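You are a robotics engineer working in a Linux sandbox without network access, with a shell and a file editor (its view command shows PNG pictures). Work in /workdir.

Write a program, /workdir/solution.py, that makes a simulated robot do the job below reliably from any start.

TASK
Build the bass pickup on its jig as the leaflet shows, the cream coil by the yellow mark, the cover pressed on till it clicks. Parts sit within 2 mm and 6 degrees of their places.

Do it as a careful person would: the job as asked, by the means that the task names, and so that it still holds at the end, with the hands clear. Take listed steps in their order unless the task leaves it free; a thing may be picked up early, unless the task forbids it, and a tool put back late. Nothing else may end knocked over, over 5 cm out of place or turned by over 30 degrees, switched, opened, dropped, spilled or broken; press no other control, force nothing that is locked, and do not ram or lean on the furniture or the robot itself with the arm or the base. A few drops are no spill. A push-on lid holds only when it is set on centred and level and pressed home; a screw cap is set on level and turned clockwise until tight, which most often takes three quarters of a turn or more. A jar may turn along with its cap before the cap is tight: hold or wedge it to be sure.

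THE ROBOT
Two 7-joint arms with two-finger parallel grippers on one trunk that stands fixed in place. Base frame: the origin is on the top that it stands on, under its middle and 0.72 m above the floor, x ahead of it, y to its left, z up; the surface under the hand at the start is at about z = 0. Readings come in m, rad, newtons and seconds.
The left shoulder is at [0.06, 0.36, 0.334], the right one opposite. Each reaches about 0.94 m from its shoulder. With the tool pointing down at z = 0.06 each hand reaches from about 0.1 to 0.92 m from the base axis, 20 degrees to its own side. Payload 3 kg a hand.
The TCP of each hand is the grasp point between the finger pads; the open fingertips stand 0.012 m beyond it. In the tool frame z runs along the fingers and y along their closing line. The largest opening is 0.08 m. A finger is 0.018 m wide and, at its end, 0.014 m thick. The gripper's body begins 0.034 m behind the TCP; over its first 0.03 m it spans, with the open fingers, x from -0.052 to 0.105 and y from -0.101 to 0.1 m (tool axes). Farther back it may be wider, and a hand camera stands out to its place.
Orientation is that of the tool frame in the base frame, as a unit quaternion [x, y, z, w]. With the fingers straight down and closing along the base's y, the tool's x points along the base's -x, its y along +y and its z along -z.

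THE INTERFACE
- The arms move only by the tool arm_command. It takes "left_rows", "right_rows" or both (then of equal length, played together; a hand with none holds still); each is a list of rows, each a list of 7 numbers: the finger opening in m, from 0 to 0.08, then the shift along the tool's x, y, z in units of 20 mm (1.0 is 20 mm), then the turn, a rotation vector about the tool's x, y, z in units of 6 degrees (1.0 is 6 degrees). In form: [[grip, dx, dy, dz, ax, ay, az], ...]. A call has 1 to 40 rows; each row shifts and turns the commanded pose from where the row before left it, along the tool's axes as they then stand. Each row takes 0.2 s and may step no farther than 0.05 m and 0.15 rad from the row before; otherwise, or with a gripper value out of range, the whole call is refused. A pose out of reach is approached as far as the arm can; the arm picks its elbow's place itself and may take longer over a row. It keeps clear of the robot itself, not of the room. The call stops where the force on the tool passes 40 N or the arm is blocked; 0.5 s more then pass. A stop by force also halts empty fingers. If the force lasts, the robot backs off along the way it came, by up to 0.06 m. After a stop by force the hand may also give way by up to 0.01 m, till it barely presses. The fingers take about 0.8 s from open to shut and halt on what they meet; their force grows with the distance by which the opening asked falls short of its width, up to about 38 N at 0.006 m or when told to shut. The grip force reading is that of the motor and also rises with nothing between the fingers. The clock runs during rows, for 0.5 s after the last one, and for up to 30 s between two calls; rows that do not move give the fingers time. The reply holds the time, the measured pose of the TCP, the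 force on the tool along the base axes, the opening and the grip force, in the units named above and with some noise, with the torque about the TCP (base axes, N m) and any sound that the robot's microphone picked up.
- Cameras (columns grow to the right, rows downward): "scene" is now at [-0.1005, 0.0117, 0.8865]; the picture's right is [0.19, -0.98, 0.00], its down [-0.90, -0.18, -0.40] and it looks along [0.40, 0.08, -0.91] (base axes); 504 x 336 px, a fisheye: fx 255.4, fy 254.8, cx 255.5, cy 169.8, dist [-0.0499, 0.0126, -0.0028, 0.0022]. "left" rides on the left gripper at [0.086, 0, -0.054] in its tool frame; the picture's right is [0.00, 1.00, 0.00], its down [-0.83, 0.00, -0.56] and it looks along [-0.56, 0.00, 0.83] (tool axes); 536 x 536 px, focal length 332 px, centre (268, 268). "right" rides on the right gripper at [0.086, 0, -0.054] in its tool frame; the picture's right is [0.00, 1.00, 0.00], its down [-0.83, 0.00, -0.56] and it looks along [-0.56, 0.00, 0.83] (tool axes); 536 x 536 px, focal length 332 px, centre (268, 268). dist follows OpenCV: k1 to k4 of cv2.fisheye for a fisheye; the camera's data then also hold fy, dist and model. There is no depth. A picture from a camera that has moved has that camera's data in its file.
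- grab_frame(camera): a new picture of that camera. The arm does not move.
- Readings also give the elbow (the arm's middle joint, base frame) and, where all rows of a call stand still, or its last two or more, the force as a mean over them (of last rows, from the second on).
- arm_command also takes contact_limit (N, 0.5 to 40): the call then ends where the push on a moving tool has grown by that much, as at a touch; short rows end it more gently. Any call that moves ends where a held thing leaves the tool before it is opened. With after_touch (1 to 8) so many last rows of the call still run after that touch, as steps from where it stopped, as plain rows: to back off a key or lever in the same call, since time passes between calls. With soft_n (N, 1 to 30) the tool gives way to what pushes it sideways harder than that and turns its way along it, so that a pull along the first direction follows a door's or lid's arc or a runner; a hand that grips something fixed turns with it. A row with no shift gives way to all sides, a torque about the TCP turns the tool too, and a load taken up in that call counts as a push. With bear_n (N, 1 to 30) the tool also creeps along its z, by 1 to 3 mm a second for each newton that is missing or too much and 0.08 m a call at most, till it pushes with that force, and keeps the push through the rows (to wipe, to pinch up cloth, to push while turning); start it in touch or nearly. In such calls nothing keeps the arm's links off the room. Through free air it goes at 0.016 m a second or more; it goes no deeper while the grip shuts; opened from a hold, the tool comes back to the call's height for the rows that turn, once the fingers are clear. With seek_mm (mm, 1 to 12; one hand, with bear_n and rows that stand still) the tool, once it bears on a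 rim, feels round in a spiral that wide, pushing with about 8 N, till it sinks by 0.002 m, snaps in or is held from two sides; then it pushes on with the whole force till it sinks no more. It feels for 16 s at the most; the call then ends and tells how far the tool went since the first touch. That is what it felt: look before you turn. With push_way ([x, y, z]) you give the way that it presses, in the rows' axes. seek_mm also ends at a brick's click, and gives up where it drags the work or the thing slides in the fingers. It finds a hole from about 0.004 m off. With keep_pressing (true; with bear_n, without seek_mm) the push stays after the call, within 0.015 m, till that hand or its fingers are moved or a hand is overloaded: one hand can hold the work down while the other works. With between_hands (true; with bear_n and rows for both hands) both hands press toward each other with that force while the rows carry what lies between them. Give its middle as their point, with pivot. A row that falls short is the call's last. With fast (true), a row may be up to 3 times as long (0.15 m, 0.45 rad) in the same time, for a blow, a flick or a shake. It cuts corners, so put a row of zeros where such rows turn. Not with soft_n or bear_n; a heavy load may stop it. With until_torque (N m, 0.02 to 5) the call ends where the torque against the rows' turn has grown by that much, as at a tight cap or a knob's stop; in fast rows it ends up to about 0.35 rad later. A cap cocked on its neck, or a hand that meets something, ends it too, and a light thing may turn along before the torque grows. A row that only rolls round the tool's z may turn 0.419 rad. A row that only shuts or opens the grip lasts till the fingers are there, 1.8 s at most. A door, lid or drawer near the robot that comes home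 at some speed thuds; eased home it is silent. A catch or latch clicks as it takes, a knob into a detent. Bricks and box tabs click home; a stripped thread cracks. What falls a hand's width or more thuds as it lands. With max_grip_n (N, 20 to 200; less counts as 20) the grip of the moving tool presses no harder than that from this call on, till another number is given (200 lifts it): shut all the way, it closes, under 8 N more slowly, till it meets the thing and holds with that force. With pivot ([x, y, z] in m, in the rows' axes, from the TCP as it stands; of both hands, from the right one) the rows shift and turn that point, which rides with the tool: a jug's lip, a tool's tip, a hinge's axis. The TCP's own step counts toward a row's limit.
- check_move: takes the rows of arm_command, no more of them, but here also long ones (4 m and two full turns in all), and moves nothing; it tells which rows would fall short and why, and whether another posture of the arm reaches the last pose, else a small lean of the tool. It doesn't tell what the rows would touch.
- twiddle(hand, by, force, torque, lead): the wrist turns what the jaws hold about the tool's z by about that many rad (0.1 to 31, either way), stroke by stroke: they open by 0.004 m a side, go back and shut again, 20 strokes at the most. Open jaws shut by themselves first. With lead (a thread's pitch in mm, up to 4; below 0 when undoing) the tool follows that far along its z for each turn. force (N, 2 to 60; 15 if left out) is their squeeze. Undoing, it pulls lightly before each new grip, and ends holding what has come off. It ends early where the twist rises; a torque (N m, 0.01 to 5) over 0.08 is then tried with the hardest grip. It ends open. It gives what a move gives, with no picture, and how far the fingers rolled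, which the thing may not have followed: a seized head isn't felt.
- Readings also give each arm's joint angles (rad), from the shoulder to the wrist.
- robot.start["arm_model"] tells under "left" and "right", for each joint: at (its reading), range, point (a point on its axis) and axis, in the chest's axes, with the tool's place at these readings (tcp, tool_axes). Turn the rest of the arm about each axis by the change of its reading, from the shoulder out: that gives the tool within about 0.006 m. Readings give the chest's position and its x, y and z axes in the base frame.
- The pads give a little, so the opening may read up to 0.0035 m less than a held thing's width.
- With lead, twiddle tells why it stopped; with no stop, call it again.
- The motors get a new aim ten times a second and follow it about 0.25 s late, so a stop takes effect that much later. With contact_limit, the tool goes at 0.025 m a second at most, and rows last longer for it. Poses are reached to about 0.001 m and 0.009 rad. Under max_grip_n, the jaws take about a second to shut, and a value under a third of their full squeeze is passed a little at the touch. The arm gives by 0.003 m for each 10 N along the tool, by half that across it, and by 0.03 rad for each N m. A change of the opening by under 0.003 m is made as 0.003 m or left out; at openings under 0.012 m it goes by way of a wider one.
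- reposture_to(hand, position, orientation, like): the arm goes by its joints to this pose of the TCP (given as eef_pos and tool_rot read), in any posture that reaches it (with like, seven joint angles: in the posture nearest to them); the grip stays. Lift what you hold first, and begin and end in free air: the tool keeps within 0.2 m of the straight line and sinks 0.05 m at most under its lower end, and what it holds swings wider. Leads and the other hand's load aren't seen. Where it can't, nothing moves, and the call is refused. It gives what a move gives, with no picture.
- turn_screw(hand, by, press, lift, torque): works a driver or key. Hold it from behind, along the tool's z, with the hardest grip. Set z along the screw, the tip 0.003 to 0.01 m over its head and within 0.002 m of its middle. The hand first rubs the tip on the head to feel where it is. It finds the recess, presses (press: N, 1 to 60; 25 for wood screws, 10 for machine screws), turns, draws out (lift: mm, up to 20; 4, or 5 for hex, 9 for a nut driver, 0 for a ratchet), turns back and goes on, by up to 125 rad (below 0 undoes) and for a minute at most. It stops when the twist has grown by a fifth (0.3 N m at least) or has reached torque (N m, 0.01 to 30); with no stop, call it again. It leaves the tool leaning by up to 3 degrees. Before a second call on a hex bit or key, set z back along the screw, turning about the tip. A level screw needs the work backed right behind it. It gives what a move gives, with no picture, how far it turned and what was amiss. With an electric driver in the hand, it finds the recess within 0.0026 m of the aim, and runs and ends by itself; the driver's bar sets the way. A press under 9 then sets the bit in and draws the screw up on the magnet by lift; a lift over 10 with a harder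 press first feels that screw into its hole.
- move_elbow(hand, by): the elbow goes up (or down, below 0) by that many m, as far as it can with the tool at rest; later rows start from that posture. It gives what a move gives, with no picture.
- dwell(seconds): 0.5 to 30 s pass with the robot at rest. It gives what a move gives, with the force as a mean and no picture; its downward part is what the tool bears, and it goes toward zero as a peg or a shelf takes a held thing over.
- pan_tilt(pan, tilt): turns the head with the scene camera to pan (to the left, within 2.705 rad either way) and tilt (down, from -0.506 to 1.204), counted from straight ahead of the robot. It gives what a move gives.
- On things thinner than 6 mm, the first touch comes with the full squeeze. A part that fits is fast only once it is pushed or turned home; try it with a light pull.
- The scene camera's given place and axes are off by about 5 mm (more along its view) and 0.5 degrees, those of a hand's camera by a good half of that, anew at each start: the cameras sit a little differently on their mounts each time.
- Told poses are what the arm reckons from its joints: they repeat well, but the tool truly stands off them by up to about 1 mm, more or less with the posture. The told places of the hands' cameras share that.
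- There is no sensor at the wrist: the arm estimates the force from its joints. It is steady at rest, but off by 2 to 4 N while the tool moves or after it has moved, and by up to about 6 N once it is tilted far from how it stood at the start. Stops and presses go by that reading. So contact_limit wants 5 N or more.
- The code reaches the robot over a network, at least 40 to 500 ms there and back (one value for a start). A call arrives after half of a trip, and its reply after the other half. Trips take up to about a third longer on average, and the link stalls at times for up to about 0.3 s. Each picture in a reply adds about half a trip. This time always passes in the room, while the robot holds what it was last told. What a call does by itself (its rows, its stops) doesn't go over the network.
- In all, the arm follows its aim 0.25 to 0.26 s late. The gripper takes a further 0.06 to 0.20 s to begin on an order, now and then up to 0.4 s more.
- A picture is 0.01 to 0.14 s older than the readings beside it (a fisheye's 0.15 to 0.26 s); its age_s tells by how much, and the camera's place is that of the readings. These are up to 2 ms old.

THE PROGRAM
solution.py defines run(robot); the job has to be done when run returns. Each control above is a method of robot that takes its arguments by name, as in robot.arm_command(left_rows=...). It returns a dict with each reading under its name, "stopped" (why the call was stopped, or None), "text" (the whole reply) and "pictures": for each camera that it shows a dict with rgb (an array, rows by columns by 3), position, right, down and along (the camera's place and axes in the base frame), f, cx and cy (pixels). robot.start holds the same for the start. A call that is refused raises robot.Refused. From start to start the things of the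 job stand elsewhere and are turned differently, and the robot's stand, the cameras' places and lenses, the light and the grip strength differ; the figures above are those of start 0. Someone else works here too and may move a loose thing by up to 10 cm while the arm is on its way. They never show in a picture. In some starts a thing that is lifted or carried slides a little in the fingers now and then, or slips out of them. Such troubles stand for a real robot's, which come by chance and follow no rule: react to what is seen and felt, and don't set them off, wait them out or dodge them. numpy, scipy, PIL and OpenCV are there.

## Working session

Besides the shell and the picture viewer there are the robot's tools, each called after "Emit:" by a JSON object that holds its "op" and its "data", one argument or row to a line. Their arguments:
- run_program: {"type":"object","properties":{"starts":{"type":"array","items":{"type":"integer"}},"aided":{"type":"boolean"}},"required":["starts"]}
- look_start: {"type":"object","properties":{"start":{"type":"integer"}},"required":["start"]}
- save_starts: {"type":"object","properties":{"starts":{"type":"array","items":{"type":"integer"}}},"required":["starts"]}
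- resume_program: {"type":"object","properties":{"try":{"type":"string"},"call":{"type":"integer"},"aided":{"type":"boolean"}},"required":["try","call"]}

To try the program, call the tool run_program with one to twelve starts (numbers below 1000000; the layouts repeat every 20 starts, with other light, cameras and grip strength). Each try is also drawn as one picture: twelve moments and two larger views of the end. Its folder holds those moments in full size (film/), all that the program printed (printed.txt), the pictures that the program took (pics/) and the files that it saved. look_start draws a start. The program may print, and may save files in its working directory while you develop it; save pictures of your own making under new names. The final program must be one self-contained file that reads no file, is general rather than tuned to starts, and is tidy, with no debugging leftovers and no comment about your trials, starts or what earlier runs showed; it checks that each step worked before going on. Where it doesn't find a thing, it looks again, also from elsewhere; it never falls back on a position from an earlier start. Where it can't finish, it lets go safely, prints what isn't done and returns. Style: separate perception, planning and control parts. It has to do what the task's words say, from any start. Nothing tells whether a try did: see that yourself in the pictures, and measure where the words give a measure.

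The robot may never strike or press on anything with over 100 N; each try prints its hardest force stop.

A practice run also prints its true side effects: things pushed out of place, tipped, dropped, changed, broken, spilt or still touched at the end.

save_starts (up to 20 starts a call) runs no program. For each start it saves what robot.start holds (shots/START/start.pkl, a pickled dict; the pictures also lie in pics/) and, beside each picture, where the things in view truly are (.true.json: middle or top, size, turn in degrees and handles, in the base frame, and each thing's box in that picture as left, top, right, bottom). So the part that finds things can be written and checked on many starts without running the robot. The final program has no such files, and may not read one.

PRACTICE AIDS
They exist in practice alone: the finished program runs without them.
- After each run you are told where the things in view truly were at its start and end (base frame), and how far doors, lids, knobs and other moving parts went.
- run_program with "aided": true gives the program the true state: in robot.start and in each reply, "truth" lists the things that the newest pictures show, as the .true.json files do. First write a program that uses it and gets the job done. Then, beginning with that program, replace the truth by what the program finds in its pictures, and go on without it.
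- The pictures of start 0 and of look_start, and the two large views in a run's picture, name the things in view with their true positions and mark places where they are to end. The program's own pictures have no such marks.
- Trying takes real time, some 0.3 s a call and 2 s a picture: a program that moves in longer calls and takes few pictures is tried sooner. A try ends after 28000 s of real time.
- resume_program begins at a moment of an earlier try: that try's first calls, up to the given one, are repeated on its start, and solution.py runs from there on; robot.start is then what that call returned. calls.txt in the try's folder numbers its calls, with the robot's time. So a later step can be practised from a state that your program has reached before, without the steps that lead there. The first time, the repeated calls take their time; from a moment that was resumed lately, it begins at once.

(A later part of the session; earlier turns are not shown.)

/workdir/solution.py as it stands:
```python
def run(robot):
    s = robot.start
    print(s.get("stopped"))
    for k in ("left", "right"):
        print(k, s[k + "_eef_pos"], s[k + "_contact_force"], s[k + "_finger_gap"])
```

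Emit:
{"op": "resume_program", "data": {
  "try": "044_start95",
  "call": 503
}}

```text
start 95: the program ran to its end; ended at 741 s after 0 calls; force stops 0; side effects: none; picture: runs/055_start95/film.png
truly, at the start (base frame, m): pickup base plate middle [0.274, 0.263, 0.02], turned -90.0 degrees; ferrite bar middle [0.273, 0.148, 0.019], turned -90.0 degrees; cream coil middle [0.367, 0.224, 0.015], turned -78.0 degrees; red coil middle [0.401, 0.122, 0.014], turned 161.0 degrees; pickup cover middle [0.298, -0.348, 0.019], turned 174.0 degrees; boom microphone middle [0.48, -0.22, 0.287], turned 90.0 degrees; pedal leaflet middle [0.604, -0.07, 0.133], turned -90.0 degrees; pickup jig middle [0.29, -0.03, 0.027], turned -90.0 degrees; coil board middle [0.313, 0.207, 0.008], turned -90.0 degrees; pole board middle [0.27, -0.265, 0.008], turned -90.0 degrees; pickup leaflet middle [0.604, 0.355, 0.133], turned -90.0 degrees
truly, at the end (base frame, m): cream coil middle [0.278, -0.03, 0.035], turned -90.0 degrees; silver pole piece middle [0.278, -0.002, 0.033], turned 60.0 degrees; silver pole piece middle [0.278, -0.058, 0.033], turned -171.0 degrees; silver pole piece middle [0.278, -0.02, 0.033], turned 118.0 degrees; silver pole piece middle [0.278, -0.04, 0.033], turned 81.0 degrees; red coil middle [0.302, -0.029, 0.035], turned 90.0 degrees; gold pole piece middle [0.302, -0.039, 0.033], turned 170.0 degrees; gold pole piece middle [0.302, 0.0, 0.033], turned -152.0 degrees; gold pole piece middle [0.302, -0.019, 0.033], turned -88.0 degrees; gold pole piece middle [0.302, -0.058, 0.033], turned -52.0 degrees; pickup cover middle [0.29, -0.03, 0.033], turned 90.0 degrees; pickup jig middle [0.29, -0.03, 0.027], turned -90.0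 degrees; pole board middle [0.27, -0.265, 0.008], turned -90.0 degrees; coil board middle [0.313, 0.207, 0.008], turned -90.0 degrees; pedal leaflet middle [0.604, -0.07, 0.133], turned -90.0 degrees; boom microphone middle [0.48, -0.22, 0.287], turned 90.0 degrees
None
left [0.2896, -0.0489, 0.101] [-0.8, 1.1, 1.0] 0.0799
right [0.3542, -0.7843, 0.2263] [-0.1, -0.9, 0.1] 0.0796
```

Emit:
{"op": "resume_program", "data": {
  "try": "045_start105",
  "call": 286
}}

```text
start 105: the program ran to its end; ended at 473 s after 0 calls; force stops 1, the hardest at 40 N; side effects: pu silver is still touched; picture: runs/056_start105/film.png
truly, at the start (base frame, m): pickup base plate middle [0.265, 0.375, 0.02], turned -90.0 degrees; ferrite bar middle [0.265, 0.26, 0.019], turned -90.0 degrees; cream coil middle [0.375, 0.32, 0.015], turned 154.0 degrees; red coil middle [0.379, 0.205, 0.015], turned 114.0 degrees; pickup cover middle [0.209, -0.274, 0.017], turned -157.0 degrees; boom microphone middle [0.48, -0.12, 0.287], turned 90.0 degrees; pedal leaflet middle [0.604, 0.03, 0.133], turned -90.0 degrees; pickup jig middle [0.29, 0.07, 0.027], turned -90.0 degrees; coil board middle [0.305, 0.32, 0.008], turned -90.0 degrees; pickup leaflet middle [0.604, 0.455, 0.133], turned -90.0 degrees
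truly, at the end (base frame, m): pickup cover middle [0.209, -0.274, 0.017], turned -157.0 degrees; pickup jig middle [0.29, 0.07, 0.027], turned -90.0 degrees; pole board middle [0.27, -0.165, 0.008], turned -90.0 degrees; coil board middle [0.305, 0.32, 0.008], turned -90.0 degrees; pedal leaflet middle [0.604, 0.03, 0.133], turned -90.0 degrees; boom microphone middle [0.48, -0.12, 0.287], turned 90.0 degrees
None
left [0.2767, 0.0788, 0.0851] [0.3, 0.5, 1.2] 0.0085
right [0.3541, -0.7847, 0.2265] [-0.9, -0.4, 0.8] 0.0799
```

Emit:
{"op": "resume_program", "data": {
  "try": "044_start95",
  "call": 510
}}

```text
start 95: the program ran to its end; ended at 752 s after 0 calls; force stops 0; side effects: pu cover is still touched; picture: runs/057_start95/film.png
truly, at the start (base frame, m): pickup base plate middle [0.274, 0.263, 0.02], turned -90.0 degrees; ferrite bar middle [0.273, 0.148, 0.019], turned -90.0 degrees; cream coil middle [0.367, 0.224, 0.015], turned -78.0 degrees; red coil middle [0.401, 0.122, 0.014], turned 161.0 degrees; pickup cover middle [0.298, -0.348, 0.019], turned 174.0 degrees; boom microphone middle [0.48, -0.22, 0.287], turned 90.0 degrees; pedal leaflet middle [0.604, -0.07, 0.133], turned -90.0 degrees; pickup jig middle [0.29, -0.03, 0.027], turned -90.0 degrees; coil board middle [0.313, 0.207, 0.008], turned -90.0 degrees; pole board middle [0.27, -0.265, 0.008], turned -90.0 degrees; pickup leaflet middle [0.604, 0.355, 0.133], turned -90.0 degrees
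truly, at the end (base frame, m): cream coil middle [0.278, -0.03, 0.035], turned -90.0 degrees; silver pole piece middle [0.278, -0.002, 0.033], turned 60.0 degrees; silver pole piece middle [0.278, -0.058, 0.033], turned -171.0 degrees; silver pole piece middle [0.278, -0.02, 0.033], turned 118.0 degrees; silver pole piece middle [0.278, -0.04, 0.033], turned 81.0 degrees; red coil middle [0.302, -0.029, 0.035], turned 90.0 degrees; gold pole piece middle [0.302, -0.039, 0.033], turned 170.0 degrees; gold pole piece middle [0.302, 0.0, 0.033], turned -152.0 degrees; gold pole piece middle [0.302, -0.019, 0.033], turned -88.0 degrees; gold pole piece middle [0.302, -0.058, 0.033], turned -52.0 degrees; pickup cover middle [0.29, -0.03, 0.033], turned 90.0 degrees; pickup jig middle [0.29, -0.03, 0.027], turned -90.0 degrees; pole board middle [0.27, -0.265, 0.008], turned -90.0 degrees; coil board middle [0.313, 0.207, 0.008], turned -90.0 degrees; pedal leaflet middle [0.604, -0.07, 0.133], turned -90.0 degrees; boom microphone middle [0.48, -0.22, 0.287], turned 90.0 degrees
None
left [0.2901, -0.0292, 0.0564] [-0.7, 1.1, 2.7] 0.0356
right [0.3543, -0.7846, 0.2262] [0.0, -0.9, 0.2] 0.0796
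```

Emit:
{"op": "resume_program", "data": {
  "try": "045_start105",
  "call": 176
}}

```text
start 105: the program ran to its end; ended at 312 s after 0 calls; force stops 1, the hardest at 40 N; side effects: pu bar is still touched; picture: runs/058_start105/film.png
truly, at the start (base frame, m): pickup base plate middle [0.265, 0.375, 0.02], turned -90.0 degrees; ferrite bar middle [0.265, 0.26, 0.019], turned -90.0 degrees; cream coil middle [0.375, 0.32, 0.015], turned 154.0 degrees; red coil middle [0.379, 0.205, 0.015], turned 114.0 degrees; pickup cover middle [0.209, -0.274, 0.017], turned -157.0 degrees; boom microphone middle [0.48, -0.12, 0.287], turned 90.0 degrees; pedal leaflet middle [0.604, 0.03, 0.133], turned -90.0 degrees; pickup jig middle [0.29, 0.07, 0.027], turned -90.0 degrees; coil board middle [0.305, 0.32, 0.008], turned -90.0 degrees; pickup leaflet middle [0.604, 0.455, 0.133], turned -90.0 degrees
truly, at the end (base frame, m): pickup base plate middle [0.29, 0.071, 0.024], turned -90.0 degrees; ferrite bar middle [0.29, 0.07, 0.025], turned -91.0 degrees; cream coil middle [0.375, 0.32, 0.015], turned 154.0 degrees; red coil middle [0.379, 0.205, 0.015], turned 114.0 degrees; pickup cover middle [0.209, -0.274, 0.017], turned -157.0 degrees; pickup jig middle [0.29, 0.07, 0.027], turned -90.0 degrees; coil board middle [0.305, 0.32, 0.008], turned -90.0 degrees; pole board middle [0.27, -0.165, 0.008], turned -90.0 degrees; pedal leaflet middle [0.604, 0.03, 0.133], turned -90.0 degrees; pickup leaflet middle [0.604, 0.455, 0.133], turned -90.0 degrees
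stopped in row 40 (right hand): the force on the tool changed by as much as was asked; the commanded pose now lies on the row's line, as far along as the tool got
left [0.3539, 0.7854, 0.2262] [-0.9, 3.1, -0.8] 0.0799
right [0.2907, 0.0901, 0.0407] [-0.8, -0.2, 2.7] 0.0
```

```bash
cd /workdir && cp bak/solution_final.py solution.py && md5sum solution.py runs/044_start92/solution.py runs/045_start111/solution.py && tail -14 solution.py && grep -nE "#|print\(" solution.py | grep -v "# ====" | cut -c1-150
```

```text
49764405b3678877832ccea11595f7c0  solution.py
49764405b3678877832ccea11595f7c0  runs/044_start92/solution.py
49764405b3678877832ccea11595f7c0  runs/045_start111/solution.py
            arm.let_go(arm.gap + 0.01)
        arm.move(at_least(arm.aim, ALOFT), stride=0.02)


def run(robot):
    """Whatever ends the building, the hands are emptied and lifted clear and the outcome is told."""
    job, steps = Job(robot), leaflet()
    for stage in (lambda: job.build(steps), job.finish):
        try:
            stage()
        except Exception as trouble:
            print(f"Stopped: {trouble}.")
    missing = [step.part.name for step in steps if step not in job.bench.done]
    print("Not done: " + ", ".join(missing) + "." if missing else "The pickup is built.")
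25:# A pose is a 4 x 4 matrix. Lengths are in metres and angles in degrees.
134:# A flat part's frame lies in the middle of its underside, x along its length, z up.
135:# A pole piece's frame lies in its middle, z along its axis. Figures here are in millimetres.
297:# The gripper in its tool frame; a finger's y counts from the face of its pad.
1576:    # ---------------------------------------------------------------- getting about
1688:    # ---------------------------------------------------------------- looking
1770:    # ---------------------------------------------------------------- taking and passing
1925:    # ---------------------------------------------------------------- building
2034:                print(f"Setback: {setback}.")
2093:            print(f"Stopped: {trouble}.")
2095:    print("Not done: " + ", ".join(missing) + "." if missing else "The pickup is built.")
```

Emit:
{"op": "run_program", "data": {
  "starts": [112,113,114,115]
}}

```text
start 112: the program ran to its end; ended at 701 s after 480 calls; force stops 0; side effects: none; picture: runs/059_start112/film.png
truly, at the start (base frame, m): pickup base plate middle [0.268, 0.265, 0.02], turned -92.0 degrees; ferrite bar middle [0.264, 0.15, 0.019], turned -92.0 degrees; cream coil middle [0.38, 0.245, 0.015], turned 40.0 degrees; red coil middle [0.372, 0.141, 0.015], turned 99.0 degrees; pickup cover middle [0.266, -0.37, 0.019], turned -45.0 degrees; boom microphone middle [0.48, -0.22, 0.287], turned 90.0 degrees; pedal leaflet middle [0.604, -0.07, 0.133], turned -90.0 degrees; pickup jig middle [0.29, -0.03, 0.027], turned -90.0 degrees; pole board middle [0.268, -0.265, 0.008], turned -91.0 degrees; coil board middle [0.306, 0.209, 0.008], turned -92.0 degrees; pickup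 leaflet middle [0.604, 0.355, 0.133], turned -90.0 degrees
truly, at the end (base frame, m): cream coil middle [0.278, -0.03, 0.035], turned 90.0 degrees; silver pole piece middle [0.278, -0.002, 0.033], turned -63.0 degrees; silver pole piece middle [0.278, -0.04, 0.033], turned -90.0 degrees; silver pole piece middle [0.278, -0.021, 0.033], turned -91.0 degrees; silver pole piece middle [0.278, -0.059, 0.033], turned -130.0 degrees; red coil middle [0.302, -0.03, 0.035], turned 90.0 degrees; gold pole piece middle [0.302, -0.059, 0.033], turned 138.0 degrees; gold pole piece middle [0.302, -0.002, 0.033], turned -27.0 degrees; gold pole piece middle [0.302, -0.021, 0.033], turned -106.0 degrees; gold pole piece middle [0.302, -0.04, 0.033], turned -105.0 degrees; pickup cover middle [0.29, -0.03, 0.032], turned -90.0 degrees; pickup jig middle [0.29, -0.03, 0.027], turned -90.0 degrees; pole board middle [0.268, -0.265, 0.008], turned -91.0 degrees; coil board middle [0.306, 0.209, 0.008], turned -92.0 degrees; boom microphone middle [0.48, -0.22, 0.287], turned 90.0 degrees; pedal leaflet middle [0.604, -0.07, 0.133], turned -90.0 degrees
The pickup is built.

start 113: the program ran to its end; ended at 735 s after 513 calls; force stops 0; side effects: none; picture: runs/059_start113/film.png
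truly, at the start (base frame, m): pickup base plate middle [0.265, 0.275, 0.02], turned -90.0 degrees; ferrite bar middle [0.265, 0.16, 0.019], turned -90.0 degrees; cream coil middle [0.325, 0.289, 0.015], turned 103.0 degrees; silver pole piece middle [0.362, -0.244, 0.011], turned 177.0 degrees; red coil middle [0.364, 0.098, 0.014], turned -42.0 degrees; gold pole piece middle [0.362, -0.131, 0.011], turned 21.0 degrees; pickup cover middle [0.27, -0.347, 0.019], turned 0.0 degrees; boom microphone middle [0.48, -0.22, 0.287], turned 90.0 degrees; pedal leaflet middle [0.604, -0.07, 0.133], turned -90.0 degrees; pickup jig middle [0.29, -0.03, 0.027], turned -90.0 degrees; coil board middle [0.305, 0.22, 0.008], turned -90.0 degrees; pickup leaflet middle [0.604, 0.355, 0.133], turned -90.0 degrees
truly, at the end (base frame, m): cream coil middle [0.278, -0.03, 0.035], turned 90.0 degrees; silver pole piece middle [0.278, -0.021, 0.033], turned -55.0 degrees; silver pole piece middle [0.278, -0.002, 0.033], turned 176.0 degrees; silver pole piece middle [0.278, -0.058, 0.033], turned 135.0 degrees; silver pole piece middle [0.278, -0.04, 0.033], turned 179.0 degrees; red coil middle [0.302, -0.03, 0.035], turned -90.0 degrees; gold pole piece middle [0.302, -0.059, 0.033], turned -9.0 degrees; gold pole piece middle [0.303, -0.04, 0.033], turned 21.0 degrees; gold pole piece middle [0.303, -0.002, 0.033], turned -135.0 degrees; gold pole piece middle [0.302, -0.021, 0.033], turned -91.0 degrees; pickup cover middle [0.291, -0.03, 0.032], turned 90.0 degrees; pickup jig middle [0.29, -0.03, 0.027], turned -90.0 degrees; pole board middle [0.27, -0.265, 0.008], turned -90.0 degrees; boom microphone middle [0.48, -0.22, 0.287], turned 90.0 degrees; coil board middle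 [0.305, 0.22, 0.008], turned -90.0 degrees; pedal leaflet middle [0.604, -0.07, 0.133], turned -90.0 degrees
The pickup is built.

start 114: the program ran to its end; ended at 1111 s after 712 calls; force stops 0; side effects: none; picture: runs/059_start114/film.png
truly, at the start (base frame, m): pickup base plate middle [0.265, 0.375, 0.02], turned -90.0 degrees; ferrite bar middle [0.265, 0.26, 0.019], turned -90.0 degrees; cream coil middle [0.402, 0.309, 0.011], turned -85.0 degrees; silver pole piece middle [0.35, -0.112, 0.005], turned 90.0 degrees; silver pole piece middle [0.361, -0.171, 0.011], turned -127.0 degrees; red coil middle [0.331, 0.176, 0.007], turned -172.0 degrees; pickup cover middle [0.317, -0.262, 0.017], turned 70.0 degrees; boom microphone middle [0.48, -0.12, 0.287], turned 90.0 degrees; pedal leaflet middle [0.604, 0.03, 0.133], turned -90.0 degrees; pickup leaflet middle [0.604, 0.455, 0.133], turned -90.0 degrees; pickup jig middle [0.29, 0.07, 0.027], turned -90.0 degrees; coil board middle [0.305, 0.32, 0.008], turned -90.0 degrees; pole board middle [0.27, -0.165, 0.008], turned -90.0 degrees
truly, at the end (base frame, m): cream coil middle [0.278, 0.07, 0.035], turned -90.0 degrees; silver pole piece middle [0.278, 0.041, 0.033], turned -118.0 degrees; silver pole piece middle [0.279, 0.099, 0.033], turned -125.0 degrees; silver pole piece middle [0.278, 0.079, 0.033], turned 27.0 degrees; silver pole piece middle [0.279, 0.061, 0.033], turned -112.0 degrees; red coil middle [0.303, 0.07, 0.035], turned 90.0 degrees; gold pole piece middle [0.303, 0.098, 0.033], turned -7.0 degrees; gold pole piece middle [0.303, 0.06, 0.033], turned -136.0 degrees; gold pole piece middle [0.302, 0.079, 0.033], turned 46.0 degrees; gold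 pole piece middle [0.303, 0.041, 0.033], turned 58.0 degrees; pickup cover middle [0.29, 0.069, 0.032], turned 90.0 degrees; pickup jig middle [0.29, 0.07, 0.027], turned -90.0 degrees; pole board middle [0.27, -0.165, 0.008], turned -90.0 degrees; boom microphone middle [0.48, -0.12, 0.287], turned 90.0 degrees; coil board middle [0.305, 0.32, 0.008], turned -90.0 degrees; pedal leaflet middle [0.604, 0.03, 0.133], turned -90.0 degrees
Setback: the cream coil needs another grasp.
Setback: the red coil slipped out of the fingers.
Setback: the red coil slipped out of the fingers.
Setback: the red coil slipped out of the fingers.
The pickup is built.

start 115: the program ran to its end; ended at 759 s after 525 calls; force stops 0; side effects: none; picture: runs/059_start115/film.png
truly, at the start (base frame, m): pickup base plate middle [0.274, 0.263, 0.02], turned -90.0 degrees; ferrite bar middle [0.273, 0.148, 0.019], turned -90.0 degrees; cream coil middle [0.367, 0.224, 0.015], turned -78.0 degrees; red coil middle [0.401, 0.122, 0.014], turned 161.0 degrees; pickup cover middle [0.298, -0.348, 0.019], turned 174.0 degrees; boom microphone middle [0.48, -0.22, 0.287], turned 90.0 degrees; pedal leaflet middle [0.604, -0.07, 0.133], turned -90.0 degrees; pickup jig middle [0.29, -0.03, 0.027], turned -90.0 degrees; pole board middle [0.27, -0.265, 0.008], turned -90.0 degrees; coil board middle [0.313, 0.207, 0.008], turned -90.0 degrees
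truly, at the end (base frame, m): cream coil middle [0.278, -0.03, 0.035], turned -90.0 degrees; silver pole piece middle [0.278, -0.021, 0.033], turned 63.0 degrees; silver pole piece middle [0.278, -0.039, 0.033], turned -171.0 degrees; silver pole piece middle [0.278, -0.001, 0.033], turned 117.0 degrees; silver pole piece middle [0.278, -0.059, 0.033], turned 81.0 degrees; red coil middle [0.302, -0.029, 0.035], turned -90.0 degrees; gold pole piece middle [0.303, -0.001, 0.033], turned 171.0 degrees; gold pole piece middle [0.302, -0.02, 0.033], turned -151.0 degrees; gold pole piece middle [0.302, -0.039, 0.033], turned -89.0 degrees; gold pole piece middle [0.303, -0.058, 0.033], turned -51.0 degrees; pickup cover middle [0.29, -0.029, 0.032], turned 90.0 degrees; pickup jig middle [0.29, -0.03, 0.027], turned -90.0 degrees; pole board middle [0.27, -0.265, 0.008], turned -90.0 degrees; coil board middle [0.313, 0.207, 0.008], turned -90.0 degrees; boom microphone middle [0.48, -0.22, 0.287], turned 90.0 degrees; pedal leaflet middle [0.604, -0.07, 0.133], turned -90.0 degrees
Setback: the red coil is not where it was.
The pickup is built.
```

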